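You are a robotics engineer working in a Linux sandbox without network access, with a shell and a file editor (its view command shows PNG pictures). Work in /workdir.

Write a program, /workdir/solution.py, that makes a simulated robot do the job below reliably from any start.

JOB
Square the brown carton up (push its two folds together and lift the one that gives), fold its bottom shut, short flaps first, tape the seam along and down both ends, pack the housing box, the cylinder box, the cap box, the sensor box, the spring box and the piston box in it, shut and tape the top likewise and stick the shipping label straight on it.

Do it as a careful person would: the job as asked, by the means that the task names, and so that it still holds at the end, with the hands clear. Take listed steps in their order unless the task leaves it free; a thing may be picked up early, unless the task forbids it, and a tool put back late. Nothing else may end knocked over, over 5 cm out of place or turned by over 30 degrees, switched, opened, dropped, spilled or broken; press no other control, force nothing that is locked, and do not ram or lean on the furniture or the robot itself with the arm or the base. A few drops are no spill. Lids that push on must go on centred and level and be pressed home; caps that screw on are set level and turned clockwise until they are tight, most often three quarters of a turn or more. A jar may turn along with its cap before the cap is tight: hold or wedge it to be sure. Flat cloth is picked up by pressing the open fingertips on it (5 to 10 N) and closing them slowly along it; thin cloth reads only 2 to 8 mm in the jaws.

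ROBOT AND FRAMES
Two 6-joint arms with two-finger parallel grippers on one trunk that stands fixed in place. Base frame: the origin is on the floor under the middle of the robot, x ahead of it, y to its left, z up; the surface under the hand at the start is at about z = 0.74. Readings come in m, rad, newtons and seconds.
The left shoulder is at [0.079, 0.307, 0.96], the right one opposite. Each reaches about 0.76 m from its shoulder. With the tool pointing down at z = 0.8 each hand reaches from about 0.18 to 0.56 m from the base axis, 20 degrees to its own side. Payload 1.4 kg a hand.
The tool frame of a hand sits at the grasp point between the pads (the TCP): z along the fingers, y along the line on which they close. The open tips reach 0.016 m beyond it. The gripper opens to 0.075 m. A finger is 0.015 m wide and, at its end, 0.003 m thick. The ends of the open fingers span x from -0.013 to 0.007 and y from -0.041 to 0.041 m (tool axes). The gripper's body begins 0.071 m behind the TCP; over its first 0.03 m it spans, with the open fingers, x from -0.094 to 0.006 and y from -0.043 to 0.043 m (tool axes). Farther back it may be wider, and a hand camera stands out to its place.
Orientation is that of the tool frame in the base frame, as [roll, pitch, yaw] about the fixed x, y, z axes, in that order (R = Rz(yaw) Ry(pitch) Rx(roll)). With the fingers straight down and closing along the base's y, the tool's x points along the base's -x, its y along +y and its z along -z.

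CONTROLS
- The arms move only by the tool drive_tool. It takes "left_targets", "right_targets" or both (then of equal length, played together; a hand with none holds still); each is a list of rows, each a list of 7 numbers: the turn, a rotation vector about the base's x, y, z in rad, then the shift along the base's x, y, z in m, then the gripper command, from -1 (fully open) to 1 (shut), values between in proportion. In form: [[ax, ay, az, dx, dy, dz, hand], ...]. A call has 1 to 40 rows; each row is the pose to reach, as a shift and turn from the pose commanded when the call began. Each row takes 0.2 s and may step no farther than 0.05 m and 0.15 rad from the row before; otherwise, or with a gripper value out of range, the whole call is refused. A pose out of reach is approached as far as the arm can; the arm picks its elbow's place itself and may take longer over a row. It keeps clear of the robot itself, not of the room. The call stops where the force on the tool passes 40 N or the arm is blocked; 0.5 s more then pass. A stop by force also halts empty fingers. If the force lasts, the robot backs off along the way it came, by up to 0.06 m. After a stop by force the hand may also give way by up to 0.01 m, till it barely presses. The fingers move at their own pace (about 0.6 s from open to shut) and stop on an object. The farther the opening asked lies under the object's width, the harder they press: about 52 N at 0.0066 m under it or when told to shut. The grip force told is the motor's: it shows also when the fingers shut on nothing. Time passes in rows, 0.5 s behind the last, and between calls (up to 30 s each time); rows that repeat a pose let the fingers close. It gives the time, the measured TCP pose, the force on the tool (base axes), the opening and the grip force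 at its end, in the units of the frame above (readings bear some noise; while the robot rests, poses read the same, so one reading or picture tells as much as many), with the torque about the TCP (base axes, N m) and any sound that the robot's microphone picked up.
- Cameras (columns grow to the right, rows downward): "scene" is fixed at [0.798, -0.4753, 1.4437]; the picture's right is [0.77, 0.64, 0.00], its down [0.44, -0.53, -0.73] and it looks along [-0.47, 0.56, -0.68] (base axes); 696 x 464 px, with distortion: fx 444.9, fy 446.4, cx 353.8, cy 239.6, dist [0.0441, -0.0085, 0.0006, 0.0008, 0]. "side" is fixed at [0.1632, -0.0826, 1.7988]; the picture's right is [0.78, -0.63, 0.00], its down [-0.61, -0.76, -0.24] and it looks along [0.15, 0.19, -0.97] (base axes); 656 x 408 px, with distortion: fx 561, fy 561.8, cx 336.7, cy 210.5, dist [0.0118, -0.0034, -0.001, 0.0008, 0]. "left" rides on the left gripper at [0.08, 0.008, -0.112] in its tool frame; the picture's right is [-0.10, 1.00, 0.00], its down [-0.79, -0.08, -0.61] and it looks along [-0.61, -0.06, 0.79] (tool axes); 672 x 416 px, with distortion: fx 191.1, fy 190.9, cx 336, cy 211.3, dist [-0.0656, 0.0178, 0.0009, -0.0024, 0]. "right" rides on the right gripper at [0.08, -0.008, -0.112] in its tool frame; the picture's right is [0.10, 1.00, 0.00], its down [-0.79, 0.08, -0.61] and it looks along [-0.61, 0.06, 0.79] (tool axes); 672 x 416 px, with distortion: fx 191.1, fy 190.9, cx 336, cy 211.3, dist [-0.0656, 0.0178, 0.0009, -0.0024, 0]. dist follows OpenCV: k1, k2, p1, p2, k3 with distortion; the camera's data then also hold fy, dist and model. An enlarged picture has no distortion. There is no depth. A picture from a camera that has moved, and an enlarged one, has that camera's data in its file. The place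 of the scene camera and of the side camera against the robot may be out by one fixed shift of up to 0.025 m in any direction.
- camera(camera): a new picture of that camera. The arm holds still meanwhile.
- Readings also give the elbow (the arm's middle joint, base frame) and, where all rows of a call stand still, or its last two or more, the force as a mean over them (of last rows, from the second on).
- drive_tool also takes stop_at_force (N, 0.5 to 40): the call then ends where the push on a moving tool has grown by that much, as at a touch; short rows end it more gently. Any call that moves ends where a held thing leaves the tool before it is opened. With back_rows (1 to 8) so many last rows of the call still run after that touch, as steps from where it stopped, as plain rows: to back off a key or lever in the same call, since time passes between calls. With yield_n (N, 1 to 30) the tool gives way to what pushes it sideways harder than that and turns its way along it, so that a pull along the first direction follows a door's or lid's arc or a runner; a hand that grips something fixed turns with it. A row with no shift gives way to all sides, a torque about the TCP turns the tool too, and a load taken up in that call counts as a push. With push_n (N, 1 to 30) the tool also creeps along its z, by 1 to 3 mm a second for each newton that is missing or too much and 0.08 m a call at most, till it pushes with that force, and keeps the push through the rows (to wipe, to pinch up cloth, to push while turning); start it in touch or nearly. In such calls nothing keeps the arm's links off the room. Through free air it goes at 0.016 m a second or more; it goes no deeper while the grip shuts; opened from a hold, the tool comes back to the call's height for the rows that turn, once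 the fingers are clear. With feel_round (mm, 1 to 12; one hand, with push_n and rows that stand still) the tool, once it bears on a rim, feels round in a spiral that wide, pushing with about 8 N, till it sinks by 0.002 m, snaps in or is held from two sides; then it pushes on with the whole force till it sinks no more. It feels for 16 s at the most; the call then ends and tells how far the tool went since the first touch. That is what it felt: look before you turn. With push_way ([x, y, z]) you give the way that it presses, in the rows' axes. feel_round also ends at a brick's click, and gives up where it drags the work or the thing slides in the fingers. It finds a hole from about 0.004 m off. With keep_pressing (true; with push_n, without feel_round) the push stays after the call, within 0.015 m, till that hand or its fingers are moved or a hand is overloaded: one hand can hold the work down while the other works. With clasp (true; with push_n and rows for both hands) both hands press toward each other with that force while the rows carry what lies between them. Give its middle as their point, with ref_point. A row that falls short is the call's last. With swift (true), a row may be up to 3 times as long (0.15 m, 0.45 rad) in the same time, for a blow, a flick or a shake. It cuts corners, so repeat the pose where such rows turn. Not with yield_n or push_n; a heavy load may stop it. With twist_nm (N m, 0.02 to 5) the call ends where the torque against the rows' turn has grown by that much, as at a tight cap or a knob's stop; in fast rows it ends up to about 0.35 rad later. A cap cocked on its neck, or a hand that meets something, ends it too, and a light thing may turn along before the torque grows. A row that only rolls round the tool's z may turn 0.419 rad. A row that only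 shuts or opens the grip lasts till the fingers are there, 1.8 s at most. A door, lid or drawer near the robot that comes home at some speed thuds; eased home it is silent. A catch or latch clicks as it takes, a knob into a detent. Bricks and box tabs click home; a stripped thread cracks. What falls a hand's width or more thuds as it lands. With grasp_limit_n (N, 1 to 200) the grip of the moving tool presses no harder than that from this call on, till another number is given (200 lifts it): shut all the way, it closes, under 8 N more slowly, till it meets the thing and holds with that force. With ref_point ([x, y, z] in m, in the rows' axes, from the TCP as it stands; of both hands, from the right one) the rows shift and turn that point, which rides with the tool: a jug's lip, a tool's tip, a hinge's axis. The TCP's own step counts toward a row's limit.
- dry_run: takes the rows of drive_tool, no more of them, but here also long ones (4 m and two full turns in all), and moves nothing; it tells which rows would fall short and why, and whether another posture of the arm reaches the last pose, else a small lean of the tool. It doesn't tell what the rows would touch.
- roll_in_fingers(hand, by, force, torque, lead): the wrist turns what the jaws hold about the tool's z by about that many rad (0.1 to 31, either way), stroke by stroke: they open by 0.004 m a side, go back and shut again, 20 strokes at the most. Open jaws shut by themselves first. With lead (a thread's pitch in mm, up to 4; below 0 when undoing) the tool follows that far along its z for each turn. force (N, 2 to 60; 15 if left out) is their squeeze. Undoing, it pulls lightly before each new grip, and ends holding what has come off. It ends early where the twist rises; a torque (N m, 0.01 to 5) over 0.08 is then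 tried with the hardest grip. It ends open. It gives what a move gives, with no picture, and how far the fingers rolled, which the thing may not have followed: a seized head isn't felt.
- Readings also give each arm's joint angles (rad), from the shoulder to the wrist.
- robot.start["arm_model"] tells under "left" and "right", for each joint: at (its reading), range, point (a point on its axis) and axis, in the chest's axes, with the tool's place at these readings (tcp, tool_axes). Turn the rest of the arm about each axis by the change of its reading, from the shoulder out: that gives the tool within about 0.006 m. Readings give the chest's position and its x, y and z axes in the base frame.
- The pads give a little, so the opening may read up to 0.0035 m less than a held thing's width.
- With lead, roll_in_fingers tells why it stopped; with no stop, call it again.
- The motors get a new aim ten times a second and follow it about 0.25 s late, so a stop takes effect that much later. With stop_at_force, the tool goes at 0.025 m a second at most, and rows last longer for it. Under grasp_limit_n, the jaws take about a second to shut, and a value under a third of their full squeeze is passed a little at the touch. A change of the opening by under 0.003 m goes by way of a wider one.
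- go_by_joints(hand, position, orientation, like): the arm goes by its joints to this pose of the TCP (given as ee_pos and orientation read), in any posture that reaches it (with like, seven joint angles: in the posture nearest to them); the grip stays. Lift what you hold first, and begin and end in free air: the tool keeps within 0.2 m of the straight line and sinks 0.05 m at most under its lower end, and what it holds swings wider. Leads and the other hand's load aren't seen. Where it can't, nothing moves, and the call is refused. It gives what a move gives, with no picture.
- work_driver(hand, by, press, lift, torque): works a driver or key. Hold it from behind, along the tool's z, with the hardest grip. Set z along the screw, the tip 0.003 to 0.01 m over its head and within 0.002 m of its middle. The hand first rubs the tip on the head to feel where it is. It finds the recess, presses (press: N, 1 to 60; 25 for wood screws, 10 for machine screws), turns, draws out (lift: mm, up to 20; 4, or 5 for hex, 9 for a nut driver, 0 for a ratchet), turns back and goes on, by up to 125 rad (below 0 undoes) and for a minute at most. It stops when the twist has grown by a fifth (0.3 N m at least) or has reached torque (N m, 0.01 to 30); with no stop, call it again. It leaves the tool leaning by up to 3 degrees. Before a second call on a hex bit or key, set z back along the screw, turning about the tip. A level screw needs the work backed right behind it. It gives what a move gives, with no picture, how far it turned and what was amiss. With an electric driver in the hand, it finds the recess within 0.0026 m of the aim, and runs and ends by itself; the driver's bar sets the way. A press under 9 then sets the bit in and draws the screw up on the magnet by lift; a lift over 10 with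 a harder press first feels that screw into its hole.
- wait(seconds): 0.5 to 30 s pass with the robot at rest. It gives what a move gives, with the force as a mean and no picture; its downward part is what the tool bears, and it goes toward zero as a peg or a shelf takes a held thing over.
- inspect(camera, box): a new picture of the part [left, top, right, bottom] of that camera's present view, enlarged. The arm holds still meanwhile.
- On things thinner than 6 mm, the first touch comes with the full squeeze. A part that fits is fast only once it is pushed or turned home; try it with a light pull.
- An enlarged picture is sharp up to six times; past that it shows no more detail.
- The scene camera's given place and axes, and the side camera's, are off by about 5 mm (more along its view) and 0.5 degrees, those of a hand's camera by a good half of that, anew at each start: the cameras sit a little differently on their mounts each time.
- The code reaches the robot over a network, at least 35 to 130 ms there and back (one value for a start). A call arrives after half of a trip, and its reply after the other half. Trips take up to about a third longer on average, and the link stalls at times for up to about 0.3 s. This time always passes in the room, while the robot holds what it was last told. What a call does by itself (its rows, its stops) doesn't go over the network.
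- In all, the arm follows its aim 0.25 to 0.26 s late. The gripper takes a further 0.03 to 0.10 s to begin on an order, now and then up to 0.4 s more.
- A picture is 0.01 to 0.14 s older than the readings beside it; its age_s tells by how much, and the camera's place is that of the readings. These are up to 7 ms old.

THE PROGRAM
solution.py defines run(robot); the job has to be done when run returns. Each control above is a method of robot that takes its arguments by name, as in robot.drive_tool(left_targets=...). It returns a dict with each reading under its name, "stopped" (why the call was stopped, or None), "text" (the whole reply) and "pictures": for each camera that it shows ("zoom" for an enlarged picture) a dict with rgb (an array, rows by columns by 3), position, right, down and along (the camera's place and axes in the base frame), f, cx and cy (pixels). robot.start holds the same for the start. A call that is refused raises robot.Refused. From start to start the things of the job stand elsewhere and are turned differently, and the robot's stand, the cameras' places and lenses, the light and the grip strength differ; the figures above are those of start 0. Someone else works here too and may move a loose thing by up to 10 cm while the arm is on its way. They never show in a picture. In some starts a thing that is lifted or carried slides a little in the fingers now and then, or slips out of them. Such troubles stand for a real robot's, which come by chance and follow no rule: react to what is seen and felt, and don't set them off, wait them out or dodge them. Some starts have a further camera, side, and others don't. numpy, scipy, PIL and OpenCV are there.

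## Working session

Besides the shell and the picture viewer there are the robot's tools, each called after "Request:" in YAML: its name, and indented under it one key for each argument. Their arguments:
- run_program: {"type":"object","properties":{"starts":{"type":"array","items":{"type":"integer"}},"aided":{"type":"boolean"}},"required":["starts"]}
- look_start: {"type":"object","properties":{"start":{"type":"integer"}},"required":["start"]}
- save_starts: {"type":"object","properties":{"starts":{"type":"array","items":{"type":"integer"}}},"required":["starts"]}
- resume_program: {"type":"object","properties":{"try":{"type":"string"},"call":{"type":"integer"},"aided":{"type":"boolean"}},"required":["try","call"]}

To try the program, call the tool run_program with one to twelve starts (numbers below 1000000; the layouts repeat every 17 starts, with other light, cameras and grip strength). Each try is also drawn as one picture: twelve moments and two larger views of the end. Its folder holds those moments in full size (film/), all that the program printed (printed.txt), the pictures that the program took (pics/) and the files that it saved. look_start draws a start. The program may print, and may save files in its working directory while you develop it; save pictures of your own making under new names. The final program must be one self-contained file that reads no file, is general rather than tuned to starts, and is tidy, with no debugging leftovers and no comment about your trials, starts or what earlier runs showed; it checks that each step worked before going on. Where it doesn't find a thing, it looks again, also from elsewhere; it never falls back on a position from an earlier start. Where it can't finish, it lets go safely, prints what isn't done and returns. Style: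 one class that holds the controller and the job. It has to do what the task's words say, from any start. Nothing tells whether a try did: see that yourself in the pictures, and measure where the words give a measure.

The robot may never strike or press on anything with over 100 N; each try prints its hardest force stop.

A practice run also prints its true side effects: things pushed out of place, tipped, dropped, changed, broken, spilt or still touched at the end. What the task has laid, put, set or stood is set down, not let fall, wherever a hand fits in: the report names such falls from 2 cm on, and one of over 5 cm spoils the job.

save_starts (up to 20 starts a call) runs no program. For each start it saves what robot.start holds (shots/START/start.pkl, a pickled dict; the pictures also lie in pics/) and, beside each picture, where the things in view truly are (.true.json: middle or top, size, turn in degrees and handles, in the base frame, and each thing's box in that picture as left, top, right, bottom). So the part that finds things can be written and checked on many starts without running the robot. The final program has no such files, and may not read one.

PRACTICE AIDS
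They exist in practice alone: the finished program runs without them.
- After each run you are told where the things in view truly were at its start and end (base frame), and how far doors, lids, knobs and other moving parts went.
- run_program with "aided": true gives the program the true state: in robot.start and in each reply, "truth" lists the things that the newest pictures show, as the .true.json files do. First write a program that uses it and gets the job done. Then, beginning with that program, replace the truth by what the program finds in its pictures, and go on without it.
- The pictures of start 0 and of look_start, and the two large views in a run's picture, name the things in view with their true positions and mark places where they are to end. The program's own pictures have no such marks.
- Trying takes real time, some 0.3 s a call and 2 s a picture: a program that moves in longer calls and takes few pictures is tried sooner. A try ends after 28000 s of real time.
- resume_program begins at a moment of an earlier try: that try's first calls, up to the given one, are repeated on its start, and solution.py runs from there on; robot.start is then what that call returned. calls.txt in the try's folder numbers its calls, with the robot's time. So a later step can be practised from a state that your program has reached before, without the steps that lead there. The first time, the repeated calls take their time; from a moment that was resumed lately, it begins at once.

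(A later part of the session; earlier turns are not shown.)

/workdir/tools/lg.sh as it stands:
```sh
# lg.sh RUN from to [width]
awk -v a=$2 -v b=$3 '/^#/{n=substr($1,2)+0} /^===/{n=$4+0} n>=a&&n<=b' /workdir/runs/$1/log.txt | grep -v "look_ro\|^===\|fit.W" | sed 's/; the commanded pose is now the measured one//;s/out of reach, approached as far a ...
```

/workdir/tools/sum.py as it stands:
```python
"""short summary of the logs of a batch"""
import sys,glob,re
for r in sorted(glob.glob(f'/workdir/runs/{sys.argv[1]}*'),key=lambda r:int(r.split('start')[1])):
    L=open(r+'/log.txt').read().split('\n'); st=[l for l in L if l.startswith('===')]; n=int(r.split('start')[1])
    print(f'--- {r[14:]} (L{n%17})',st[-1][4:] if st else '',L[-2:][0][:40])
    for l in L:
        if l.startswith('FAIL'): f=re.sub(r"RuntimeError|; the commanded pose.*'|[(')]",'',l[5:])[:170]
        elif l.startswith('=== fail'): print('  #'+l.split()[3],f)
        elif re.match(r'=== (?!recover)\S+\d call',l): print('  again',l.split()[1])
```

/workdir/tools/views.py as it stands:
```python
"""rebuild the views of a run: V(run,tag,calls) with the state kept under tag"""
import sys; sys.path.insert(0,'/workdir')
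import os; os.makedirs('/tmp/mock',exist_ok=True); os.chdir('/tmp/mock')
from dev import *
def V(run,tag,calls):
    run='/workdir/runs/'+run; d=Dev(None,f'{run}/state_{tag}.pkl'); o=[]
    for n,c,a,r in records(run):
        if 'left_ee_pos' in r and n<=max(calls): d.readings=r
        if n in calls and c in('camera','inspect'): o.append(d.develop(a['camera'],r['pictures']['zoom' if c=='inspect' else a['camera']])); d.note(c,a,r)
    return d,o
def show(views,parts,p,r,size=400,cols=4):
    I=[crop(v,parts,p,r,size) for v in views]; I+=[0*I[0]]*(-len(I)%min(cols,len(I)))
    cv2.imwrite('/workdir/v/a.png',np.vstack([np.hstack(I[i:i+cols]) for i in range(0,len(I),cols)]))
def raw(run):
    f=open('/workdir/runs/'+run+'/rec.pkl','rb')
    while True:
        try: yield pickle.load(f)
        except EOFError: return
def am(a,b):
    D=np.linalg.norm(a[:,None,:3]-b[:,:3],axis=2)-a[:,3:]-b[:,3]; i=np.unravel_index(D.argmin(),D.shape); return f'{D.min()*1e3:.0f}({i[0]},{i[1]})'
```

Request:
run_program:
  starts: [103,107,108,126,111,115,116,117]
  aided: true

```text
start 103: the program ran to its end; ended at 1432 s after 471 calls; force stops 0; side effects: none; picture: runs/094_start103/film.png
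truly, at the start (base frame, m): brown carton middle [0.486, 0.012, 0.742], turned -82.0 degrees; housing box middle [0.51, 0.253, 0.763], turned 175.0 degrees; brown carton inside top [0.447, 0.007, 0.818], turned -82.0 degrees; cylinder box middle [0.381, 0.27, 0.765], turned 170.0 degrees; cap box middle [0.52, 0.332, 0.766], turned 172.0 degrees; sensor box middle [0.391, 0.349, 0.761], turned 176.0 degrees; spring box middle [0.529, 0.405, 0.762], turned 177.0 degrees; piston box middle [0.4, 0.421, 0.763], turned 171.0 degrees; shipping label middle [0.593, -0.371, 0.815], turned -75.0 degrees; order board middle [0.453, 0.346, 0.744], turned 173.0 degrees; brown carton front bottom flap middle [0.403, 0.0, 0.742], turned to 0.0 degrees (shut 90.0, open 0.0); brown carton left bottom flap middle [0.402, 0.036, 0.748], turned to 0.0 degrees (shut 90.0, open 0.0); brown carton back bottom flap middle [0.425, -0.148, 0.751], turned to 0.0 degrees (shut 90.0, open 0.0); brown carton left wall middle [0.481, 0.047, 0.748], turned to 2.0 degrees (shut 90.0, open 0.0); brown carton back wall middle [0.508, -0.136, 0.751], turned to 178.0 degrees (shut 90.0, open 0.0); brown carton right wall middle [0.513, -0.171, 0.744], turned to 2.0 degrees (shut 90.0, open 0.0)
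truly, at the end (base frame, m): brown carton middle [0.486, -0.016, 0.787], turned -40.0 degrees; housing box middle [0.499, -0.088, 0.762], turned 135.0 degrees; brown carton inside top [0.437, -0.075, 0.748], turned -40.0 degrees; cylinder box middle [0.459, -0.135, 0.764], turned 142.0 degrees; cap box middle [0.386, -0.074, 0.765], turned 137.0 degrees; sensor box middle [0.429, -0.033, 0.76], turned 140.0 degrees; spring box middle [0.421, -0.101, 0.796], turned 140.0 degrees; piston box middle [0.455, -0.053, 0.79], turned 138.0 degrees; shipping label middle [0.414, -0.102, 0.835], turned -130.0 degrees; red tape gun middle [0.391, -0.495, 0.769], turned -83.0 degrees; order board middle [0.453, 0.346, 0.744], turned 173.0 degrees; brown carton back wall middle [0.391, -0.137, 0.787], turned to 91.8 degrees (shut 90.0, open 0.0); brown carton back top flap middle [0.415, -0.108, 0.833], turned to 90.1 degrees (shut 90.0, open 0.0); brown carton right top flap middle [0.494, -0.125, 0.829], turned to 89.9 degrees (shut 90.0, open 0.0); brown carton back bottom flap middle [0.415, -0.108, 0.742], turned to 90.0 degrees (shut 90.0, open 0.0); brown carton left top flap middle [0.382, -0.029, 0.829], turned to 89.9 degrees (shut 90.0, open 0.0)
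truly, parts that move: brown carton front bottom flap turns from 90 (shut) to 0 (open) degrees: 0 at the start, 0 to 90.7 on the way, 90 at the end; brown carton left bottom flap turns from 90 (shut) to 0 (open) degrees: 0 at the start, -0.1 to 172 on the way, 89.7 at the end; brown carton back bottom flap turns from 90 (shut) to 0 (open) degrees: 0 at the start, -1.2 to 90.6 on the way, 90 at the end; brown carton left wall turns from 90 (shut) to 0 (open) degrees: 2 at the start, 2 to 90.6 on the way, 88.2 at the end; brown carton back wall turns from 90 (shut) to 0 (open) degrees: 178 at the start, 48.6 to 178 on the way, 91.8 at the end; brown carton right wall turns from 90 (shut) to 0 (open) degrees: 2 at the start, 2 to 131.4 on the way, 88.2 at the end; brown carton left top flap turns from 90 (shut) to 0 (open) degrees: 0 at the start, 0 to 108.7 on the way, 89.9 at the end; brown carton right top flap turns from 90 (shut) to 0 (open) degrees: -0 at the start, -0 to 102.9 on the way, 89.9 at the end

start 107: the program ran to its end; ended at 1560 s after 455 calls; force stops 0; side effects: none; picture: runs/094_start107/film.png
truly, at the start (base frame, m): housing box middle [0.559, 0.381, 0.763], turned -103.0 degrees; brown carton inside top [0.429, 0.017, 0.818], turned -93.0 degrees; cylinder box middle [0.526, 0.255, 0.765], turned -108.0 degrees; cap box middle [0.482, 0.401, 0.766], turned -106.0 degrees; sensor box middle [0.449, 0.275, 0.761], turned -102.0 degrees; spring box middle [0.411, 0.42, 0.762], turned -101.0 degrees; piston box middle [0.378, 0.294, 0.763], turned -107.0 degrees; shipping label middle [0.593, -0.413, 0.815], turned -107.0 degrees; order board middle [0.46, 0.337, 0.744], turned -105.0 degrees; brown carton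 back bottom flap middle [0.376, -0.13, 0.751], turned to 0.0 degrees (shut 90.0, open 0.0); brown carton front bottom flap middle [0.385, 0.019, 0.742], turned to 0.0 degrees (shut 90.0, open 0.0); brown carton left bottom flap middle [0.391, 0.054, 0.748], turned to 0.0 degrees (shut 90.0, open 0.0); brown carton right bottom flap middle [0.378, -0.166, 0.744], turned to -0.0 degrees (shut 90.0, open 0.0); brown carton left wall middle [0.47, 0.049, 0.748], turned to 2.0 degrees (shut 90.0, open 0.0); brown carton back wall middle [0.459, -0.135, 0.751], turned to 178.0 degrees (shut 90.0, open 0.0); brown carton right wall middle [0.457, -0.171, 0.744], turned to 2.0 degrees (shut 90.0, open 0.0)
truly, at the end (base frame, m): brown carton middle [0.47, -0.037, 0.787], turned -43.0 degrees; housing box middle [0.48, -0.109, 0.762], turned 133.0 degrees; brown carton inside top [0.418, -0.093, 0.748], turned -43.0 degrees; cylinder box middle [0.438, -0.153, 0.764], turned 138.0 degrees; cap box middle [0.369, -0.091, 0.765], turned 137.0 degrees; sensor box middle [0.413, -0.05, 0.76], turned -42.0 degrees; spring box middle [0.4, -0.121, 0.796], turned 139.0 degrees; piston box middle [0.438, -0.073, 0.79], turned -45.0 degrees; shipping label middle [0.394, -0.121, 0.835], turned -134.0 degrees; red tape gun middle [0.43, -0.458, 0.769], turned -89.0 degrees; brown carton back wall middle [0.37, -0.153, 0.787], turned to 92.2 degrees (shut 90.0, open 0.0); brown carton back top flap middle [0.396, -0.125, 0.833], turned to 90.2 degrees (shut 90.0, open 0.0); order board middle [0.46, 0.337, 0.744], turned -105.0 degrees; brown carton right top flap middle [0.473, -0.146, 0.829], turned to 89.9 degrees (shut 90.0, open 0.0); brown carton back bottom flap middle [0.396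, -0.125, 0.742], turned to 90.0 degrees (shut 90.0, open 0.0); brown carton right wall middle [0.502, -0.171, 0.787], turned to 87.8 degrees (shut 90.0, open 0.0)
truly, parts that move: brown carton back bottom flap turns from 90 (shut) to 0 (open) degrees: 0 at the start, -1.3 to 90.5 on the way, 90 at the end; brown carton front bottom flap turns from 90 (shut) to 0 (open) degrees: 0 at the start, 0 to 90.6 on the way, 90 at the end; brown carton left bottom flap turns from 90 (shut) to 0 (open) degrees: 0 at the start, -0.4 to 172 on the way, 89.7 at the end; brown carton right bottom flap turns from 90 (shut) to 0 (open) degrees: -0 at the start, -0 to 171.7 on the way, 89.7 at the end; brown carton left wall turns from 90 (shut) to 0 (open) degrees: 2 at the start, 2 to 90.7 on the way, 87.8 at the end; brown carton back wall turns from 90 (shut) to 0 (open) degrees: 178 at the start, 52.5 to 178 on the way, 92.2 at the end; brown carton right wall turns from 90 (shut) to 0 (open) degrees: 2 at the start, 2 to 127.5 on the way, 87.8 at the end; brown carton front top flap turns from 90 (shut) to 0 (open) degrees: 0 at the start, -1.4 to 90.3 on the way, 90.2 at the end

start 108: the program ran to its end; ended at 1598 s after 541 calls; force stops 0; side effects: none; picture: runs/094_start108/film.png
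truly, at the start (base frame, m): housing box middle [0.507, 0.343, 0.763], turned -89.0 degrees; brown carton inside top [0.449, -0.066, 0.818], turned -93.0 degrees; cylinder box middle [0.505, 0.213, 0.765], turned -94.0 degrees; cap box middle [0.427, 0.344, 0.766], turned -92.0 degrees; sensor box middle [0.425, 0.214, 0.761], turned -88.0 degrees; spring box middle [0.354, 0.345, 0.762], turned -87.0 degrees; piston box middle [0.352, 0.215, 0.763], turned -93.0 degrees; shipping label middle [0.562, -0.453, 0.815], turned -98.0 degrees; brown carton front bottom flap middle [0.405, -0.063, 0.742], turned to 0.0 degrees (shut 90.0, open 0.0); brown carton back bottom flap middle [0.396, -0.213, 0.751], turned to 0.0 degrees (shut 90.0, open 0.0); brown carton left bottom flap middle [0.411, -0.029, 0.748], turned to 0.0 degrees (shut 90.0, open 0.0); brown carton back wall middle [0.48, -0.218, 0.751], turned to 178.0 degrees (shut 90.0, open 0.0); brown carton left wall middle [0.49, -0.033, 0.748], turned to 2.0 degrees (shut 90.0, open 0.0); order board middle [0.421, 0.276, 0.744], turned -91.0 degrees; brown carton right wall middle [0.477, -0.253, 0.744], turned to 2.0 degrees (shut 90.0, open 0.0); brown carton front top flap middle [0.572, -0.073, 0.742], turned to 0.0 degrees (shut 90.0, open 0.0)
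truly, at the end (base frame, m): brown carton middle [0.49, -0.03, 0.787], turned -42.0 degrees; housing box middle [0.502, -0.105, 0.762], turned 130.0 degrees; brown carton inside top [0.439, -0.088, 0.748], turned -42.0 degrees; cylinder box middle [0.461, -0.145, 0.764], turned -42.0 degrees; cap box middle [0.392, -0.083, 0.765], turned -43.0 degrees; sensor box middle [0.435, -0.045, 0.76], turned 138.0 degrees; spring box middle [0.421, -0.116, 0.796], turned 138.0 degrees; piston box middle [0.46, -0.068, 0.79], turned 134.0 degrees; shipping label middle [0.414, -0.115, 0.835], turned -132.0 degrees; order board middle [0.421, 0.276, 0.744], turned -91.0 degrees; red tape gun middle [0.382, -0.525, 0.769], turned -109.0 degrees; brown carton back wall middle [0.392, -0.148, 0.787], turned to 92.0 degrees (shut 90.0, open 0.0); brown carton back top flap middle [0.417, -0.12, 0.833], turned to 90.1 degrees (shut 90.0, open 0.0); brown carton right top flap middle [0.495, -0.139, 0.829], turned to 89.9 degrees (shut 90.0, open 0.0); brown carton back bottom flap middle [0.417, -0.12, 0.742], turned to 90.0 degrees (shut 90.0, open 0.0); brown carton left top flap middle [0.387, -0.04, 0.829], turned to 89.9 degrees (shut 90.0, open 0.0)
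truly, parts that move: brown carton front bottom flap turns from 90 (shut) to 0 (open) degrees: 0 at the start, 0 to 90.7 on the way, 90 at the end; brown carton back bottom flap turns from 90 (shut) to 0 (open) degrees: 0 at the start, -1 to 90.5 on the way, 90 at the end; brown carton left bottom flap turns from 90 (shut) to 0 (open) degrees: 0 at the start, -0.3 to 172 on the way, 89.7 at the end; brown carton back wall turns from 90 (shut) to 0 (open) degrees: 178 at the start, 52.1 to 178 on the way, 92 at the end; brown carton left wall turns from 90 (shut) to 0 (open) degrees: 2 at the start, 2 to 91 on the way, 88 at the end; brown carton right wall turns from 90 (shut) to 0 (open) degrees: 2 at the start, 2 to 127.9 on the way, 88 at the end; brown carton front top flap turns from 90 (shut) to 0 (open) degrees: 0 at the start, -0.8 to 90.3 on the way, 90.2 at the end; brown carton left top flap turns from 90 (shut) to 0 (open) degrees: 0 at the start, 0 to 121.4 on the way, 89.9 at the end

start 126: the program ran to its end; ended at 882 s after 274 calls; force stops 0; side effects: none; picture: runs/094_start126/film.png
truly, at the start (base frame, m): housing box middle [0.525, 0.258, 0.763], turned -82.0 degrees; brown carton inside top [0.418, -0.123, 0.818], turned -92.0 degrees; cylinder box middle [0.539, 0.128, 0.765], turned -87.0 degrees; cap box middle [0.445, 0.249, 0.766], turned -85.0 degrees; sensor box middle [0.459, 0.12, 0.761], turned -81.0 degrees; spring box middle [0.373, 0.241, 0.762], turned -80.0 degrees; piston box middle [0.387, 0.112, 0.763], turned -86.0 degrees; shipping label middle [0.648, -0.504, 0.815], turned -71.0 degrees; brown carton front bottom flap middle [0.373, -0.121, 0.742], turned to 0.0 degrees (shut 90.0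, open 0.0); brown carton left bottom flap middle [0.379, -0.086, 0.748], turned to 0.0 degrees (shut 90.0, open 0.0); brown carton back bottom flap middle [0.367, -0.271, 0.751], turned to 0.0 degrees (shut 90.0, open 0.0); brown carton left wall middle [0.458, -0.089, 0.748], turned to 2.0 degrees (shut 90.0, open 0.0); order board middle [0.448, 0.181, 0.744], turned -84.0 degrees; brown carton back wall middle [0.451, -0.274, 0.751], turned to 178.0 degrees (shut 90.0, open 0.0); brown carton left top flap middle [0.538, -0.093, 0.748], turned to 0.0 degrees (shut 90.0, open 0.0); brown carton front top flap middle [0.541, -0.128, 0.742], turned to 0.0 degrees (shut 90.0, open 0.0)
truly, at the end (base frame, m): brown carton middle [0.362, -0.176, 0.861], turned -42.0 degrees; housing box middle [0.525, 0.258, 0.763], turned -82.0 degrees; brown carton inside top [0.414, -0.119, 0.901], turned -42.0 degrees; cylinder box middle [0.539, 0.128, 0.765], turned -87.0 degrees; cap box middle [0.445, 0.249, 0.766], turned -85.0 degrees; sensor box middle [0.459, 0.12, 0.761], turned -81.0 degrees; spring box middle [0.373, 0.241, 0.762], turned -80.0 degrees; piston box middle [0.387, 0.112, 0.763], turned -86.0 degrees; shipping label middle [0.648, -0.504, 0.815], turned -71.0 degrees; order board middle [0.448, 0.181, 0.744], turned -84.0 degrees; brown carton left wall middle [0.332, -0.046, 0.861], turned to 88.2 degrees (shut 90.0, open 0.0)
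truly, parts that move: brown carton front bottom flap turns from 90 (shut) to 0 (open) degrees: 0 at the start, 0 to 90.7 on the way, 90.6 at the end; brown carton left bottom flap turns from 90 (shut) to 0 (open) degrees: 0 at the start, 0 to 172 on the way, 97.9 at the end; brown carton back bottom flap turns from 90 (shut) to 0 (open) degrees: 0 at the start, -1.1 to 90.6 on the way, 90.4 at the end; brown carton left wall turns from 90 (shut) to 0 (open) degrees: 2 at the start, 2 to 91.5 on the way, 88.2 at the end; brown carton back wall turns from 90 (shut) to 0 (open) degrees: 178 at the start, 54.7 to 178 on the way, 91.8 at the end; brown carton left top flap turns from 90 (shut) to 0 (open) degrees: 0 at the start, 0 to 0 on the way, -0 at the end; brown carton front top flap turns from 90 (shut) to 0 (open) degrees: 0 at the start, 0 to 1.4 on the way, 1.4 at the end; brown carton back top flap turns from 90 (shut) to 0 (open) degrees: 0 at the start, 0 to 1.1 on the way, 0.7 at the end

start 111: the program ran to its end; ended at 1944 s after 654 calls; force stops 0; side effects: none; picture: runs/094_start111/film.png
truly, at the start (base frame, m): brown carton middle [0.432, -0.011, 0.742], turned -81.0 degrees; housing box middle [0.478, 0.394, 0.763], turned -73.0 degrees; brown carton inside top [0.392, -0.017, 0.818], turned -81.0 degrees; cylinder box middle [0.511, 0.268, 0.765], turned -78.0 degrees; cap box middle [0.401, 0.373, 0.766], turned -76.0 degrees; sensor box middle [0.434, 0.247, 0.761], turned -72.0 degrees; spring box middle [0.33, 0.355, 0.762], turned -71.0 degrees; piston box middle [0.363, 0.229, 0.763], turned -77.0 degrees; shipping label middle [0.53, -0.424, 0.815], turned -59.0 degrees; brown carton left bottom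 flap middle [0.347, 0.012, 0.748], turned to 0.0 degrees (shut 90.0, open 0.0); brown carton front bottom flap middle [0.349, -0.024, 0.742], turned to 0.0 degrees (shut 90.0, open 0.0); brown carton back bottom flap middle [0.371, -0.172, 0.751], turned to 0.0 degrees (shut 90.0, open 0.0); brown carton left wall middle [0.426, 0.023, 0.748], turned to 2.0 degrees (shut 90.0, open 0.0); brown carton right bottom flap middle [0.38, -0.206, 0.744], turned to -0.0 degrees (shut 90.0, open 0.0); brown carton back wall middle [0.454, -0.159, 0.751], turned to 178.0 degrees (shut 90.0, open 0.0); order board middle [0.413, 0.306, 0.744], turned -75.0 degrees
truly, at the end (base frame, m): brown carton middle [0.478, -0.039, 0.787], turned -42.0 degrees; shipping label middle [0.53, -0.424, 0.815], turned -59.0 degrees; red tape gun middle [0.336, -0.429, 0.769], turned -79.0 degrees; order board middle [0.413, 0.306, 0.744], turned -75.0 degrees; brown carton back wall middle [0.378, -0.157, 0.787], turned to 92.0 degrees (shut 90.0, open 0.0); brown carton back top flap middle [0.404, -0.128, 0.833], turned to 90.1 degrees (shut 90.0, open 0.0); brown carton right top flap middle [0.482, -0.148, 0.829], turned to 90.0 degrees (shut 90.0, open 0.0); label feeder middle [0.553, -0.41, 0.777], turned -59.0 degrees; brown carton left top flap middle [0.374, -0.048, 0.829], turned to 90.0 degrees (shut 90.0, open 0.0); brown carton right wall middle [0.511, -0.173, 0.787], turned to 88.0 degrees (shut 90.0, open 0.0); brown carton front top flap middle [0.452, -0.068, 0.833], turned to 90.3 degrees (shut 90.0, open 0.0); brown carton left wall middle [0.345, -0.023, 0.787], turned to 88.0 degrees (shut 90.0, open 0.0); hose plug middle [0.598, 0.392, 0.746], turned 90.0 degrees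; hose plug middle [0.598, 0.428, 0.746], turned -90.0 degrees; hose plug middle [0.598, 0.457, 0.746], turned 90.0 degrees; hose plug middle [0.598, 0.493, 0.746], turned -90.0 degrees
truly, parts that move: brown carton left bottom flap turns from 90 (shut) to 0 (open) degrees: 0 at the start, -0.4 to 169.9 on the way, 89.7 at the end; brown carton front bottom flap turns from 90 (shut) to 0 (open) degrees: 0 at the start, -1.5 to 90.7 on the way, 90 at the end; brown carton back bottom flap turns from 90 (shut) to 0 (open) degrees: 0 at the start, -1.5 to 90.5 on the way, 90 at the end; brown carton left wall turns from 90 (shut) to 0 (open) degrees: 2 at the start, 2 to 90.9 on the way, 88 at the end; brown carton right bottom flap turns from 90 (shut) to 0 (open) degrees: -0 at the start, -0 to 172 on the way, 89.7 at the end; brown carton back wall turns from 90 (shut) to 0 (open) degrees: 178 at the start, 49.2 to 178 on the way, 92 at the end; brown carton left top flap turns from 90 (shut) to 0 (open) degrees: 0 at the start, 0 to 121.3 on the way, 90 at the end; brown carton front top flap turns from 90 (shut) to 0 (open) degrees: 0 at the start, -1.4 to 90.3 on the way, 90.3 at the end

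start 115: the program ran to its end; ended at 1020 s after 362 calls; force stops 0; side effects: none; picture: runs/094_start115/film.png
truly, at the start (base frame, m): brown carton middle [0.44, 0.041, 0.742], turned -99.0 degrees; housing box middle [0.477, 0.444, 0.763], turned -75.0 degrees; brown carton inside top [0.401, 0.046, 0.819], turned -99.0 degrees; cylinder box middle [0.506, 0.317, 0.765], turned -80.0 degrees; cap box middle [0.399, 0.426, 0.766], turned -78.0 degrees; sensor box middle [0.428, 0.299, 0.761], turned -74.0 degrees; spring box middle [0.328, 0.41, 0.762], turned -73.0 degrees; piston box middle [0.357, 0.283, 0.763], turned -79.0 degrees; shipping label middle [0.555, -0.285, 0.815], turned -74.0 degrees; brown carton back bottom flap middle [0.335, -0.095, 0.751], turned to 0.0 degrees (shut 90.0, open 0.0); brown carton front bottom flap middle [0.357, 0.053, 0.742], turned to 0.0 degrees (shut 90.0, open 0.0); brown carton left bottom flap middle [0.367, 0.087, 0.749], turned to 0.0 degrees (shut 90.0, open 0.0); brown carton back wall middle [0.418, -0.108, 0.751], turned to 178.0 degrees (shut 90.0, open 0.0); order board middle [0.41, 0.359, 0.744], turned -77.0 degrees; brown carton left wall middle [0.446, 0.075, 0.749], turned to 2.0 degrees (shut 90.0, open 0.0); brown carton back top flap middle [0.501, -0.12, 0.751], turned to -0.0 degrees (shut 90.0, open 0.0)
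truly, at the end (base frame, m): brown carton middle [0.243, -0.008, 0.861], turned -43.0 degrees; housing box middle [0.477, 0.444, 0.763], turned -75.0 degrees; brown carton inside top [0.296, 0.048, 0.901], turned -43.0 degrees; cylinder box middle [0.506, 0.32, 0.765], turned -80.0 degrees; cap box middle [0.399, 0.426, 0.766], turned -78.0 degrees; sensor box middle [0.428, 0.3, 0.761], turned -74.0 degrees; spring box middle [0.328, 0.41, 0.762], turned -73.0 degrees; piston box middle [0.357, 0.283, 0.763], turned -79.0 degrees; shipping label middle [0.555, -0.285, 0.815], turned -74.0 degrees; red tape gun middle [0.39, -0.375, 0.769], turned -116.0 degrees; brown carton left wall middle [0.216, 0.123, 0.861], turned to 87.4 degrees (shut 90.0, open 0.0); brown carton left bottom flap middle [0.243, 0.095, 0.899], turned to 95.8 degrees (shut 90.0, open 0.0); order board middle [0.41, 0.359, 0.744], turned -77.0 degrees; brown carton back bottom flap middle [0.332, 0.078, 0.93], turned to 53.7 degrees (shut 90.0, open 0.0); brown carton back wall middle [0.353, 0.1, 0.861], turned to 92.6 degrees (shut 90.0, open 0.0); brown carton left top flap middle [0.217, 0.122, 0.782], turned to 0.9 degrees (shut 90.0, open 0.0)
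truly, parts that move: brown carton back bottom flap turns from 90 (shut) to 0 (open) degrees: 0 at the start, -1.1 to 90.9 on the way, 53.7 at the end; brown carton front bottom flap turns from 90 (shut) to 0 (open) degrees: 0 at the start, 0 to 90.7 on the way, 53.5 at the end; brown carton left bottom flap turns from 90 (shut) to 0 (open) degrees: 0 at the start, 0 to 171.7 on the way, 95.8 at the end; brown carton back wall turns from 90 (shut) to 0 (open) degrees: 178 at the start, 52.2 to 178 on the way, 92.6 at the end; brown carton left wall turns from 90 (shut) to 0 (open) degrees: 2 at the start, 2 to 90.7 on the way, 87.4 at the end; brown carton back top flap turns from 90 (shut) to 0 (open) degrees: -0 at the start, -3.6 to -0 on the way, -3.6 at the end; brown carton left top flap turns from 90 (shut) to 0 (open) degrees: 0 at the start, 0 to 1.2 on the way, 0.9 at the end; brown carton front top flap turns from 90 (shut) to 0 (open) degrees: 0 at the start, 0 to 0 on the way, 0 at the end

start 116: the program ran to its end; ended at 1107 s after 333 calls; force stops 0; side effects: none; picture: runs/094_start116/film.png
truly, at the start (base frame, m): brown carton middle [0.475, 0.023, 0.742], turned -62.0 degrees; housing box middle [0.355, 0.239, 0.763], turned 96.0 degrees; brown carton inside top [0.44, 0.004, 0.818], turned -62.0 degrees; cylinder box middle [0.345, 0.369, 0.765], turned 91.0 degrees; cap box middle [0.435, 0.245, 0.766], turned 93.0 degrees; sensor box middle [0.425, 0.375, 0.761], turned 97.0 degrees; spring box middle [0.508, 0.251, 0.762], turned 98.0 degrees; piston box middle [0.498, 0.38, 0.763], turned 92.0 degrees; shipping label middle [0.636, -0.411, 0.815], turned -91.0 degrees; order board middle [0.435, 0.313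, 0.744], turned 94.0 degrees; brown carton left bottom flap middle [0.388, 0.016, 0.748], turned to 0.0 degrees (shut 90.0, open 0.0); brown carton front bottom flap middle [0.401, -0.017, 0.742], turned to 0.0 degrees (shut 90.0, open 0.0); brown carton left wall middle [0.458, 0.054, 0.748], turned to 2.0 degrees (shut 90.0, open 0.0); brown carton left top flap middle [0.529, 0.092, 0.748], turned to 0.0 degrees (shut 90.0, open 0.0); brown carton back bottom flap middle [0.472, -0.149, 0.751], turned to 0.0 degrees (shut 90.0, open 0.0); brown carton front top flap middle [0.549, 0.063, 0.742], turned to 0.0 degrees (shut 90.0, open 0.0)
truly, at the end (base frame, m): brown carton middle [0.222, -0.008, 0.853], turned -61.0 degrees; housing box middle [0.355, 0.24, 0.763], turned 96.0 degrees; brown carton inside top [0.284, 0.03, 0.9], turned -61.0 degrees; cylinder box middle [0.345, 0.369, 0.765], turned 91.0 degrees; cap box middle [0.435, 0.246, 0.766], turned 93.0 degrees; sensor box middle [0.425, 0.375, 0.761], turned 97.0 degrees; spring box middle [0.507, 0.251, 0.762], turned 98.0 degrees; piston box middle [0.498, 0.381, 0.763], turned 92.0 degrees; shipping label middle [0.636, -0.411, 0.815], turned -91.0 degrees; brown carton left bottom flap middle [0.25, 0.091, 0.894], turned to 95.0 degrees (shut 90.0, open 0.0); brown carton left wall middle [0.237, 0.124, 0.853], turned to 87.4 degrees (shut 90.0, open 0.0); brown carton right bottom flap middle [0.323, -0.037, 0.904], turned to 95.9 degrees (shut 90.0, open 0.0); brown carton right wall middle [0.344, -0.072, 0.869], turned to 87.4 degrees (shut 90.0, open 0.0); brown carton back bottom flap middle [0.325, 0.047, 0.935], turned to 50.8 degrees (shut 90.0, open 0.0); brown carton front bottom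 flap middle [0.241, 0.008, 0.924], turned to 53.3 degrees (shut 90.0, open 0.0); brown carton back wall middle [0.359, 0.06, 0.868], turned to 92.6 degrees (shut 90.0, open 0.0)
truly, parts that move: brown carton left bottom flap turns from 90 (shut) to 0 (open) degrees: 0 at the start, -0.4 to 170.9 on the way, 95 at the end; brown carton front bottom flap turns from 90 (shut) to 0 (open) degrees: 0 at the start, 0 to 90.5 on the way, 53.3 at the end; brown carton left wall turns from 90 (shut) to 0 (open) degrees: 2 at the start, 2 to 92.4 on the way, 87.4 at the end; brown carton left top flap turns from 90 (shut) to 0 (open) degrees: 0 at the start, 0 to 1.3 on the way, 1.3 at the end; brown carton back bottom flap turns from 90 (shut) to 0 (open) degrees: 0 at the start, -1.2 to 90.5 on the way, 50.8 at the end; brown carton front top flap turns from 90 (shut) to 0 (open) degrees: 0 at the start, -0.7 to 1.4 on the way, 1.4 at the end; brown carton right bottom flap turns from 90 (shut) to 0 (open) degrees: -0 at the start, -0 to 172 on the way, 95.9 at the end; brown carton back wall turns from 90 (shut) to 0 (open) degrees: 178 at the start, 52.7 to 178 on the way, 92.6 at the end

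start 117: the program ran to its end; ended at 1662 s after 543 calls; force stops 0; side effects: none; picture: runs/094_start117/film.png
truly, at the start (base frame, m): brown carton middle [0.443, -0.098, 0.742], turned -47.0 degrees; housing box middle [0.343, 0.139, 0.763], turned 93.0 degrees; brown carton inside top [0.414, -0.125, 0.818], turned -47.0 degrees; cylinder box middle [0.339, 0.269, 0.765], turned 88.0 degrees; cap box middle [0.423, 0.141, 0.766], turned 90.0 degrees; sensor box middle [0.419, 0.271, 0.761], turned 94.0 degrees; spring box middle [0.496, 0.143, 0.762], turned 95.0 degrees; piston box middle [0.492, 0.273, 0.763], turned 89.0 degrees; shipping label middle [0.583, -0.47, 0.815], turned -122.0 degrees; order board middle [0.426, 0.209, 0.744], turned 91.0 degrees; brown carton left bottom flap middle [0.361, -0.127, 0.748], turned to 0.0 degrees (shut 90.0, open 0.0); brown carton front bottom flap middle [0.382, -0.155, 0.742], turned to 0.0 degrees (shut 90.0, open 0.0); brown carton left top flap middle [0.478, -0.018, 0.748], turned to 0.0 degrees (shut 90.0, open 0.0); brown carton left wall middle [0.419, -0.072, 0.748], turned to 2.0 degrees (shut 90.0, open 0.0); brown carton front top flap middle [0.505, -0.041, 0.742], turned to 0.0 degrees (shut 90.0, open 0.0); brown carton back bottom flap middle [0.484, -0.265, 0.751], turned to 0.0 degrees (shut 90.0, open 0.0)
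truly, at the end (base frame, m): brown carton middle [0.367, 0.047, 0.787], turned -2.0 degrees; housing box middle [0.423, 0.001, 0.762], turned 170.0 degrees; brown carton inside top [0.365, -0.03, 0.748], turned -2.0 degrees; cylinder box middle [0.418, -0.058, 0.764], turned -179.0 degrees; cap box middle [0.327, -0.058, 0.766], turned 0.0 degrees; sensor box middle [0.333, 0.001, 0.76], turned -1.0 degrees; spring box middle [0.365, -0.058, 0.796], turned 177.0 degrees; piston box middle [0.492, 0.273, 0.763], turned 89.0 degrees; shipping label middle [0.583, -0.47, 0.815], turned -122.0 degrees; brown carton back top flap middle [0.369, -0.106, 0.871], turned to 1.2 degrees (shut 90.0, open 0.0); red tape gun middle [0.399, -0.525, 0.769], turned -76.0 degrees; order board middle [0.426, 0.209, 0.744], turned 91.0 degrees; brown carton back wall middle [0.369, -0.107, 0.787], turned to 92.6 degrees (shut 90.0, open 0.0); brown carton front top flap middle [0.367, 0.047, 0.871], turned to -0.2 degrees (shut 90.0, open 0.0); brown carton left top flap middle [0.257, -0.027, 0.867], turned to 1.1 degrees (shut 90.0, open 0.0); brown carton left wall middle [0.256, -0.027, 0.787], turned to 87.4 degrees (shut 90.0, open 0.0)
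truly, parts that move: brown carton left bottom flap turns from 90 (shut) to 0 (open) degrees: 0 at the start, -0.6 to 172 on the way, 90 at the end; brown carton front bottom flap turns from 90 (shut) to 0 (open) degrees: 0 at the start, 0 to 90.6 on the way, 90.3 at the end; brown carton left top flap turns from 90 (shut) to 0 (open) degrees: 0 at the start, 0 to 1.3 on the way, 1.1 at the end; brown carton left wall turns from 90 (shut) to 0 (open) degrees: 2 at the start, 2 to 91.4 on the way, 87.4 at the end; brown carton front top flap turns from 90 (shut) to 0 (open) degrees: 0 at the start, -0.2 to 2 on the way, -0.2 at the end; brown carton back bottom flap turns from 90 (shut) to 0 (open) degrees: 0 at the start, -1 to 90.5 on the way, 90.2 at the end; brown carton back wall turns from 90 (shut) to 0 (open) degrees: 178 at the start, 58.6 to 178 on the way, 92.6 at the end; brown carton back top flap turns from 90 (shut) to 0 (open) degrees: 0 at the start, -0.1 to 1.3 on the way, 1.2 at the end
```

```bash
cd /workdir; python tools/sum.py 094
```

```text
--- 094_start103 (L1) park-left-right call 469 t=1432 real=1431 cpu=171 END []
--- 094_start107 (L5) park-left-right call 454 t=1560 real=1573 cpu=204 END []
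  #245 pack-sensor the left hand does not hold what it should pack:2054 take:1951 move:1340 check:1350
  #256 pack-sensor the sensor is not where it was pack:2054 take:1935
--- 094_start108 (L6) park-left-right call 539 t=1598 real=1640 cpu=176 END []
  #198 seal-bottom the tape has a gap seal:1997
  #303 pack-housing the left hand does not hold what it should pack:2054 take:1951 move:1340 check:1350
--- 094_start111 (L9) park-left-right call 652 t=1944 real=1816 cpu=216 END ['lay the label on']
  #440 lay_label the label is out of reach lay_label:2065 take:1942
  #491 lay_label the label is out of reach lay_label:2065 take:1942
  #541 lay_label the label is out of reach lay_label:2065 take:1942
  #592 lay_label the label is out of reach lay_label:2065 take:1942
  #643 lay_label the label is out of reach lay_label:2065 take:1942
--- 094_start115 (L13) park-left-right call 360 t=1020 real=1123 cpu=189 END ['shut and tape the bottom']
  #77 square_up the carton did not open square_up:1879
  #197 seal-bottom something holds the right hand back seal:1994 tape:2012 move:1338 settle:1362
  #234 seal-bottom there is no room to work seal:1994 tape:2007 steps_for:1819
  #270 seal-bottom there is no room to work seal:1994 tape:2007 steps_for:1819
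  #306 seal-bottom there is no room to work seal:1994 tape:2007 steps_for:1819
  #342 seal-bottom there is no room to work seal:1994 tape:2007 steps_for:1819
--- 094_start116 (L14) fail331 call 331 t=1105 real=1002 cpu=139 STOPPED
  #136 seal-bottom the gun is out of reach seal:1992 take:1942
  #188 seal-bottom the carton has moved seal:1987 perform:1839 begin:1833
  #214 seal-bottom stopped in row 17 right hand: the held thing left the tool seal:1994 tape:2007 travel:1476 move:1336
  #266 seal-bottom the tape gun is not to be seen seal:1981
  #272 recover the carton is not as it should be recover:2133 see:1792
  #317 seal-bottom the tape gun is not to be seen seal:1981
  #323 recover the carton is not as it should be recover:2133 see:1792
  #331 recover the carton is not as it should be recover:2133 see:1792
--- 094_start117 (L15) park-left-right call 541 t=1662 real=1517 cpu=189 END ['pack the piston box']
  #334 pack-piston the piston is not where it was pack:2054 take:1935
  #384 pack-piston the piston is not where it was pack:2054 take:1935
  #434 pack-piston the piston is not where it was pack:2054 take:1935
  #483 pack-piston the piston is not where it was pack:2054 take:1935
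  #532 pack-piston the piston is not where it was pack:2054 take:1935
--- 094_start126 (L7) fail270 call 270 t=881 real=908 cpu=113 STOPPED
  #197 seal-bottom the tape has a gap seal:1997
  #231 seal-bottom something holds the right hand back seal:1994 tape:2012 move:1338 settle:1362
  #241 recover stopped in row 8 right hand: the held thing left the tool recover:2130 put_gun_back:2036 move:1336 drive:46
  #266 seal-bottom the right hand cannot reach where it should seal:1980 locate:1923 look_round:1669 travel:1476
  #267 recover the right hand cannot reach where it should recover:2128 let_go:2124 move:1336 drive:46
  #268 recover the right hand cannot reach where it should recover:2128 let_go:2124 move:1336 drive:46
  #269 recover the right hand cannot reach where it should recover:2128 let_go:2124 move:1336 drive:46
  #270 let_go the right hand cannot reach where it should let_go:2124 move:1336 drive:46 drive1:49
```

```bash
cd /workdir; sh tools/lg.sh 094_start115 170 200 150 | grep -v "fit"; echo; sh tools/lg.sh 094_start126 150 242 150 | grep -v "fit"
```

```text
#173 perform L op2.7 R 
#174 perform LF[-1 1 5] op2.7 Re[6 -2 -2]F[3 0 11] fbf=90 kbf=26
#175 perform Le[11 32 -11]F[4 1 16] Re[-3 -10 -5]F[0 -3 14] carton[349 -61 860 -40 90] lbf=101 kbf=30
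#176 perform Le[11 33 -11]F[3 2 16] RF[-3 -1 -4] lbf=99 fbf=53
   plan gun m5  0s
#185 take Re[1 0 4] op21.6 
#186 take RF[0 1 -6] op21.6 gun[406 -364 837 -94 2]
   plan taping. m1  3s
#187 tape Re[-1 3 0]F[-5 -3 -10] op21.6 gun[538 -116 1081 -53 88]
   grasp [-1 0 2] [0 1 0]
   plan taping. m1  3s
#191 tape RF[4 2 -2] op21.6 Le[10 32 -11]F[3 1 16] gun[541 -123 994 -103 88]
#192 tape RF[-2 0 -5] op21.6 
#193 tape Re[-23 2 -7]F[-2 -4 -9] op21.6 Le[9 33 -11]F[1 3 15] carton[311 -58 862 -48 90] gun[518 -115 1022 -131 86]
#194 tape Re[-24 1 -7]F[-5 -9 -9] op21.6 gun[526 -109 1028 -134 86]
#195 tape Re[-24 0 -7]F[6 -4 -1] op21.6 
#196 tape Re[-11 -69 -48]F[6 -2 -3] op21.6 Le[7 33 -12]F[2 2 16] carton[305 -57 861 -50 91] gun[470 -108 1015 -90 77]
#197 tape Re[-2 -92 -48]F[5 -6 -5] op21.6 Le[4 33 -12]F[0 3 17] carton[297 -55 861 -52 91] gun[452 -101 1017 -81 76]
FAIL seal-bottom RuntimeError('something holds the right hand back') seal:1994 tape:2012 move:1338 settle:1362
#198 let_go L RF[-2 -2 -6] op21.6 gun[451 -99 1038 -80 77] lbf=96
#199 park L carton[292 -4 861 -59 90] kbf=28
#200 approac RF[5 2 -5] op21.6 gun[402 -364 835 -99 1]
   grasp [0 0 5] [0 2 0]

#150 perform Le[-5 9 -9]F[0 1 18] R 
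#159 take Re[-1 1 4] op22.1 
#160 take RF[-6 1 -5] op22.1 gun[480 -547 834 -104 2]
   plan taping. m5  7s
#161 tape Re[4 1 5]F[-1 0 -6] op22.1 gun[529 -249 1088 -61 88]
   grasp [-2 0 -4] [0 6 0]
   plan taping. m2  3s
#165 tape RF[6 0 -2] op22.1 Le[-4 10 -9]F[-1 1 18] gun[541 -249 999 13 93]
#166 tape Re[-7 7 1]F[2 -4 -7] op22.1 Le[6 11 -8]F[1 2 15] carton[353 -158 861 -48 90] gun[528 -237 1034 19 94] kbf=89 !! heard: rip, rip
#167 tape Re[-1 -6 -1]F[0 -2 5] op22.1 Le[4 10 -9]F[3 1 14] gun[477 -181 1068 -29 94] !! heard: rip, rip
#168 tape Re[-2 -8 -3]F[-1 -3 5] op22.1 Le[4 10 -9]F[2 1 15] gun[455 -156 1069 -36 93] !! heard: rip, rip
#169 tape Re[-3 -11 -3]F[-2 -3 4] op22.1 gun[456 -152 1070 -39 93]
#170 tape Re[-3 -14 -3]F[-2 -3 6] op22.1 kbf=90
#171 tape Re[-3 -16 -3]F[-2 -3 6] op22.1 gun[457 -149 1070 -43 92]
#172 tape Re[0 -12 -2]F[2 -1 7] op22.1 Le[-2 3 -4]F[-6 3 14] carton[356 -156 861 -48 90] gun[447 -134 1070 -41 92]
#173 tape Re[1 -16 -1] op22.1 Le[0 4 -8]F[-4 1 3] gun[322 -5 1054 -47 90] !! heard: rip, rip, rip, rip, rip, rip
#174 tape Re[-2 -1 -4] op22.1 Le[-2 3 -4]F[1 1 16] gun[286 48 1022 -43 92] !! heard: rip
#175 tape Re[-2 0 -4]F[-2 2 -6] op22.1 gun[286 50 1025 -43 92]
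#176 tape Re[-2 -7 -6]F[-2 0 -6] op22.1 Le[-2 2 -3]F[2 -2 15] gun[285 51 1022 -42 92]
#177 tape LF[1 -1 15] Re[-1 -9 -3]F[-7 6 -4] op22.1 carton[359 -159 861 -48 90] gun[288 53 1027 -43 91]
#178 tape Re[-1 -8 0]F[-6 4 -5] op22.1 
#179 tape Re[0 -8 -1]F[-5 0 -5] op22.1 
#180 tape RF[1 -2 -5] op22.1 Le[2 4 -17] lbf=98 gun[304 26 1104 -41 93] !! heard: snap
#181 tape RF[0 -1 -6] op22.1 LF[-10 3 -1] 
#184 approac RF[-9 0 -7] op22.1 gun[446 -516 975 -118 20]
#185 approac RF[-5 1 -4] op22.1 gun[480 -547 829 -109 1]
   grasp [0 1 7] [1 -3 1]
#189 put_gun RF[-4 0 -4] op22.1 gun[480 -548 834 -109 2]
#190 put_gun R op22.1 gun[479 -546 770 -108 1]
#191 put_gun R gun[481 -548 769 -102 0]
   tape [-2 0 0 63 60 61 61 61 61 60 59] min-2
FAIL seal-bottom RuntimeError('the tape has a gap') seal:1997
#198 let_go LF[-4 -2 -3] R 
   plan gun m1  0s
#211 take Re[0 0 5] op21.9 gun[480 -551 770 -103 1]
#212 take RF[4 0 -6] op21.9 gun[481 -551 832 -102 1]
   plan taping. m5  5s
#213 tape Re[3 1 4]F[-5 0 -10] op21.9 gun[541 -240 1081 -43 91]
   grasp [-8 0 3] [0 4 0]
   plan taping. m3  7s
#217 tape L 
#218 tape Le[-21 21 -10]F[-1 3 22] 
#219 tape R op21.9 Le[-20 21 -10]F[-2 2 22] gun[545 -243 998 18 94]
#220 tape Re[-4 5 0]F[2 -4 -6] op21.9 Le[-19 19 -9]F[-3 4 24] gun[533 -234 1034 16 94] !! heard: rip
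#221 tape Re[-2 -6 -2]F[2 -1 6] op21.9 Le[-21 21 -10]F[-1 2 22] gun[484 -182 1068 -26 94] !! heard: rip, rip
#222 tape Re[1 -10 -3]F[3 -2 7] op21.9 Le[-21 21 -10]F[-1 1 22] gun[459 -155 1070 -35 94] !! heard: rip, rip
#223 tape Re[1 -13 -4]F[-1 -3 4] op21.9 gun[458 -148 1070 -38 93]
#224 tape Re[0 -14 -4]F[-1 -4 5] op21.9 
#225 tape Re[0 -16 -4]F[0 -2 5] op21.9 gun[458 -145 1070 -39 93]
#226 tape Re[-1 -15 -4]F[0 -1 6] op21.9 LF[0 1 15] 
#227 tape Re[-1 -14 -2] op21.9 LF[0 2 17] gun[325 1 1053 -50 91] !! heard: rip, rip, rip, rip, rip, rip
#228 tape Re[0 -4 -3]F[-4 8 -3] op21.9 Le[-2 2 4]F[0 0 17] gun[292 51 1024 -46 93] !! heard: rip
#229 tape Re[-1 -4 -3] op21.9 
#230 tape Re[1 -15 -4]F[-6 10 -2] op21.9 LF[1 -1 18] carton[369 -164 861 -45 90] gun[294 54 1024 -45 93]
#231 tape Le[1 3 3]F[-1 0 18] Re[22 -79 43]F[-1 1 -4] op21.9 gun[316 13 1047 -54 89] !! heard: snap
FAIL seal-bottom RuntimeError('something holds the right hand back') seal:1994 tape:2012 move:1338 settle:1362
#232 let_go LF[-7 1 -1] RF[0 0 -5] op21.9 gun[316 11 1065 -54 88]
#235 approac R op21.9 gun[455 -531 955 -113 16]
#236 approac RF[-6 1 -4] op21.9 gun[481 -556 823 -107 4]
   grasp [-7 1 10] [0 -6 1]
#240 put_gun R op21.9 gun[484 -552 839 -106 2]
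#241 put_gun Re[2 -8 24]F[4 0 -2] gun[473 -569 769 -88 0] !! stopped in row 8 (right hand): the held thing left the tool
FAIL recover RuntimeError('stopped in row 8 (right hand): the held thing left the tool') recover:2130 put_gun_back:2036 move:1336 drive:46
#242 let_go L R 
```

```bash
cd /workdir; cat tools/rol.py; python tools/rol.py 094_start126 094_start108 2>&1 | cut -c1-1800
```

```text
import sys; sys.path.insert(0,'/workdir/tools')
from views import *
for run in sys.argv[1:]:
    T={}; o=''; first=True
    for n,c,a,r in records('/workdir/runs/'+run):
        N={t['name']:t for t in r.get('truth') or []}; T.update(N); g=N.get('red tape gun')
        if g and first and g['tilt']<3: first=False; print(f3(turn(Z,-g['yaw'])@(np.array(g['handles'][0])-g['centre'])*1e3,1))
        if g and c=='drive_tool' and g['tilt']>70:
            p,t=true_roller(T); h=' '.join(re.findall('heard: (.*)',r['text']))
            o+=f' #{n}{f3(p*1e3,0)}t{t:.0f}'+h.replace('rip','r').replace('snap','S').replace(', ','')
    print(run,o[:900])
[-93.8 -16.9 0.0]
094_start126  #161[154 -3 32]t80 #165[142 6 -53]t88 #166[129 1 -18]t88rr #167[74 2 11]t80rr #168[51 2 11]t76rr #169[49 5 12]t76 #170[48 7 12]t76 #171[49 8 12]t75 #172[37 5 12]t73 #173[-66 -1 13]t43rrrrrr #174[-126 8 -17]t41r #175[-126 9 -13]t40 #176[-125 9 -13]t39 #177[-124 13 -6]t37 #178[-125 14 -6]t38 #179[-125 14 -9]t38 #180[-155 5 47]t63S #181[-155 5 47]t63 #182[-156 5 47]t63 #183[-156 5 47]t63 #213[158 3 24]t80 #217[155 3 24]t80 #218[156 3 24]t80 #219[142 4 -54]t88 #220[127 2 -18]t88r #221[73 0 12]t81rr #222[51 -1 12]t75rr #223[46 3 12]t75 #224[44 4 12]t75 #225[45 5 12]t75 #226[43 6 12]t75 #227[-72 4 12]t43rrrrrr #228[-124 13 -12]t40r #229[-124 15 -10]t39 #230[-125 24 -9]t37 #231[-56 11 35]t25S #232[-53 10 53]t25 #233[-54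 10 54]t25 #234[-54 10 54]t25
[-93.8 -16.4 0.0]
094_start108  #159[155 -2 28]t80 #163[140 -4 -54]t88 #164[144 -2 -52]t88 #165[127 -5 -19]t88rr #166[126 -4 -18]t88 #167[127 -3 -17]t88 #168[127 -2 -17]t88 #169[68 -2 12]t79rr #170[54 -2 12]t76 #171[47 -1 12]t75r #172[46 0 12]t75 #173[31 -5 12]t72r #174[-69 -12 13]t43rr #175[-125 -7 -18]t41Sr #176[-126 -9 -11]t41 #177[-126 -1 -15]t40r #178[-126 -1 -15]t40 #179[-126 -1 -15]t40 #180[-126 -1 -15]t40 #181[-153 1 49]t62rS #182[-153 1 49]t62 #183[-152 1 50]t62 #184[-152 1 50]t62 #214[156 -2 28]t80 #218[157 -2 28]t80 #219[156 -2 29]t80 #220[141 -1 -53]t89 #221[147 2 -52]t87 #222[146 0 -54]t88 #223[127 -3 -18]t88rr #224[126 -1 -19]t88 #225[126 0 -19]t88 #226[128 1 -18]t88 #227[68 1 12]t78rrr #228[52 0 12]t75r #229[43 1 12]t75 #230[42 3 12]t75 #231[28 2 13]t72r #232[-73 -5 13]t43rrrrr #233[-125 0 -14]t40r #234[-126 -2 -11]t40 #235[-125 0 -12]t40r #236[-151 2 49]t62rS #237[-151 2 49]t62 #238[-152 3 49]t62 #239[
```

```bash
cd /workdir; sh tools/lg.sh 094_start115 140 184 150; grep -h "   tape" runs/094*/log.txt
```

```text
#146 perform Le[-3 2 3] Re[0 -7 -1] rbf=170 lbf=172 lw=89
#147 perform L RF[-7 -4 -5] lbf=96 rbf=94
   fit4 0.80 [348 35 -79] c89 [92 -2 93 0] err[1 0 0 0]
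   fit4 0.54 [348 35 -79] c90 [0 -2 1 0] err[1 0 0 0]
   plan shuttin taping. rolling rolling towing. m-0 [406 2 -40] 59s
   fit3 0.79 [348 34 -79] c90 [91 0 91 1] err[0 0 0 0]
#159 perform L op2.6 carton[276 22 861 -78 90] lw=87
#160 perform LF[-8 4 -5] carton[358 -52 861 -40 90]
   fit4 0.75 [404 6 -40] c87 [90 1 91 -1] err[2 1 0 0]
   fit4 0.72 [404 7 -40] c87 [89 2 90 0] err[1 1 0 0]
#173 perform L op2.7 R 
#174 perform LF[-1 1 5] op2.7 Re[6 -2 -2]F[3 0 11] fbf=90 kbf=26
#175 perform Le[11 32 -11]F[4 1 16] Re[-3 -10 -5]F[0 -3 14] carton[349 -61 860 -40 90] lbf=101 kbf=30
#176 perform Le[11 33 -11]F[3 2 16] RF[-3 -1 -4] lbf=99 fbf=53
   fit3 0.59 [395 -2 -41] c88 [79 82 88 98] err[2 1 0 -1]
   plan gun m5  0s
   tape [48 46 47 62 66 64 69 71 58 57 56] min46
   tape [38 40 42 63 64 67 66 66 47 45 45] min38
   tape [52 53 53 65 52 52 56 57 nan nan nan] min51
   tape [39 45 51 56 63 52 56 58 nan nan nan] min39
   tape [49 46 51 60 0 61 62 61 66 63 63] min-1
   tape [50 52 53 60 60 61 63 63 65 64 65] min50
   tape [39 42 43 65 61 61 62 61 52 52 53] min39
   tape [52 56 60 64 56 54 54 52 nan nan nan] min52
   tape [42 41 42 57 61 53 53 56 nan nan nan] min41
   tape [52 56 59 65 93 63 57 59 nan nan nan] min52
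   tape [-2 0 0 63 60 61 61 61 61 60 59] min-2
```

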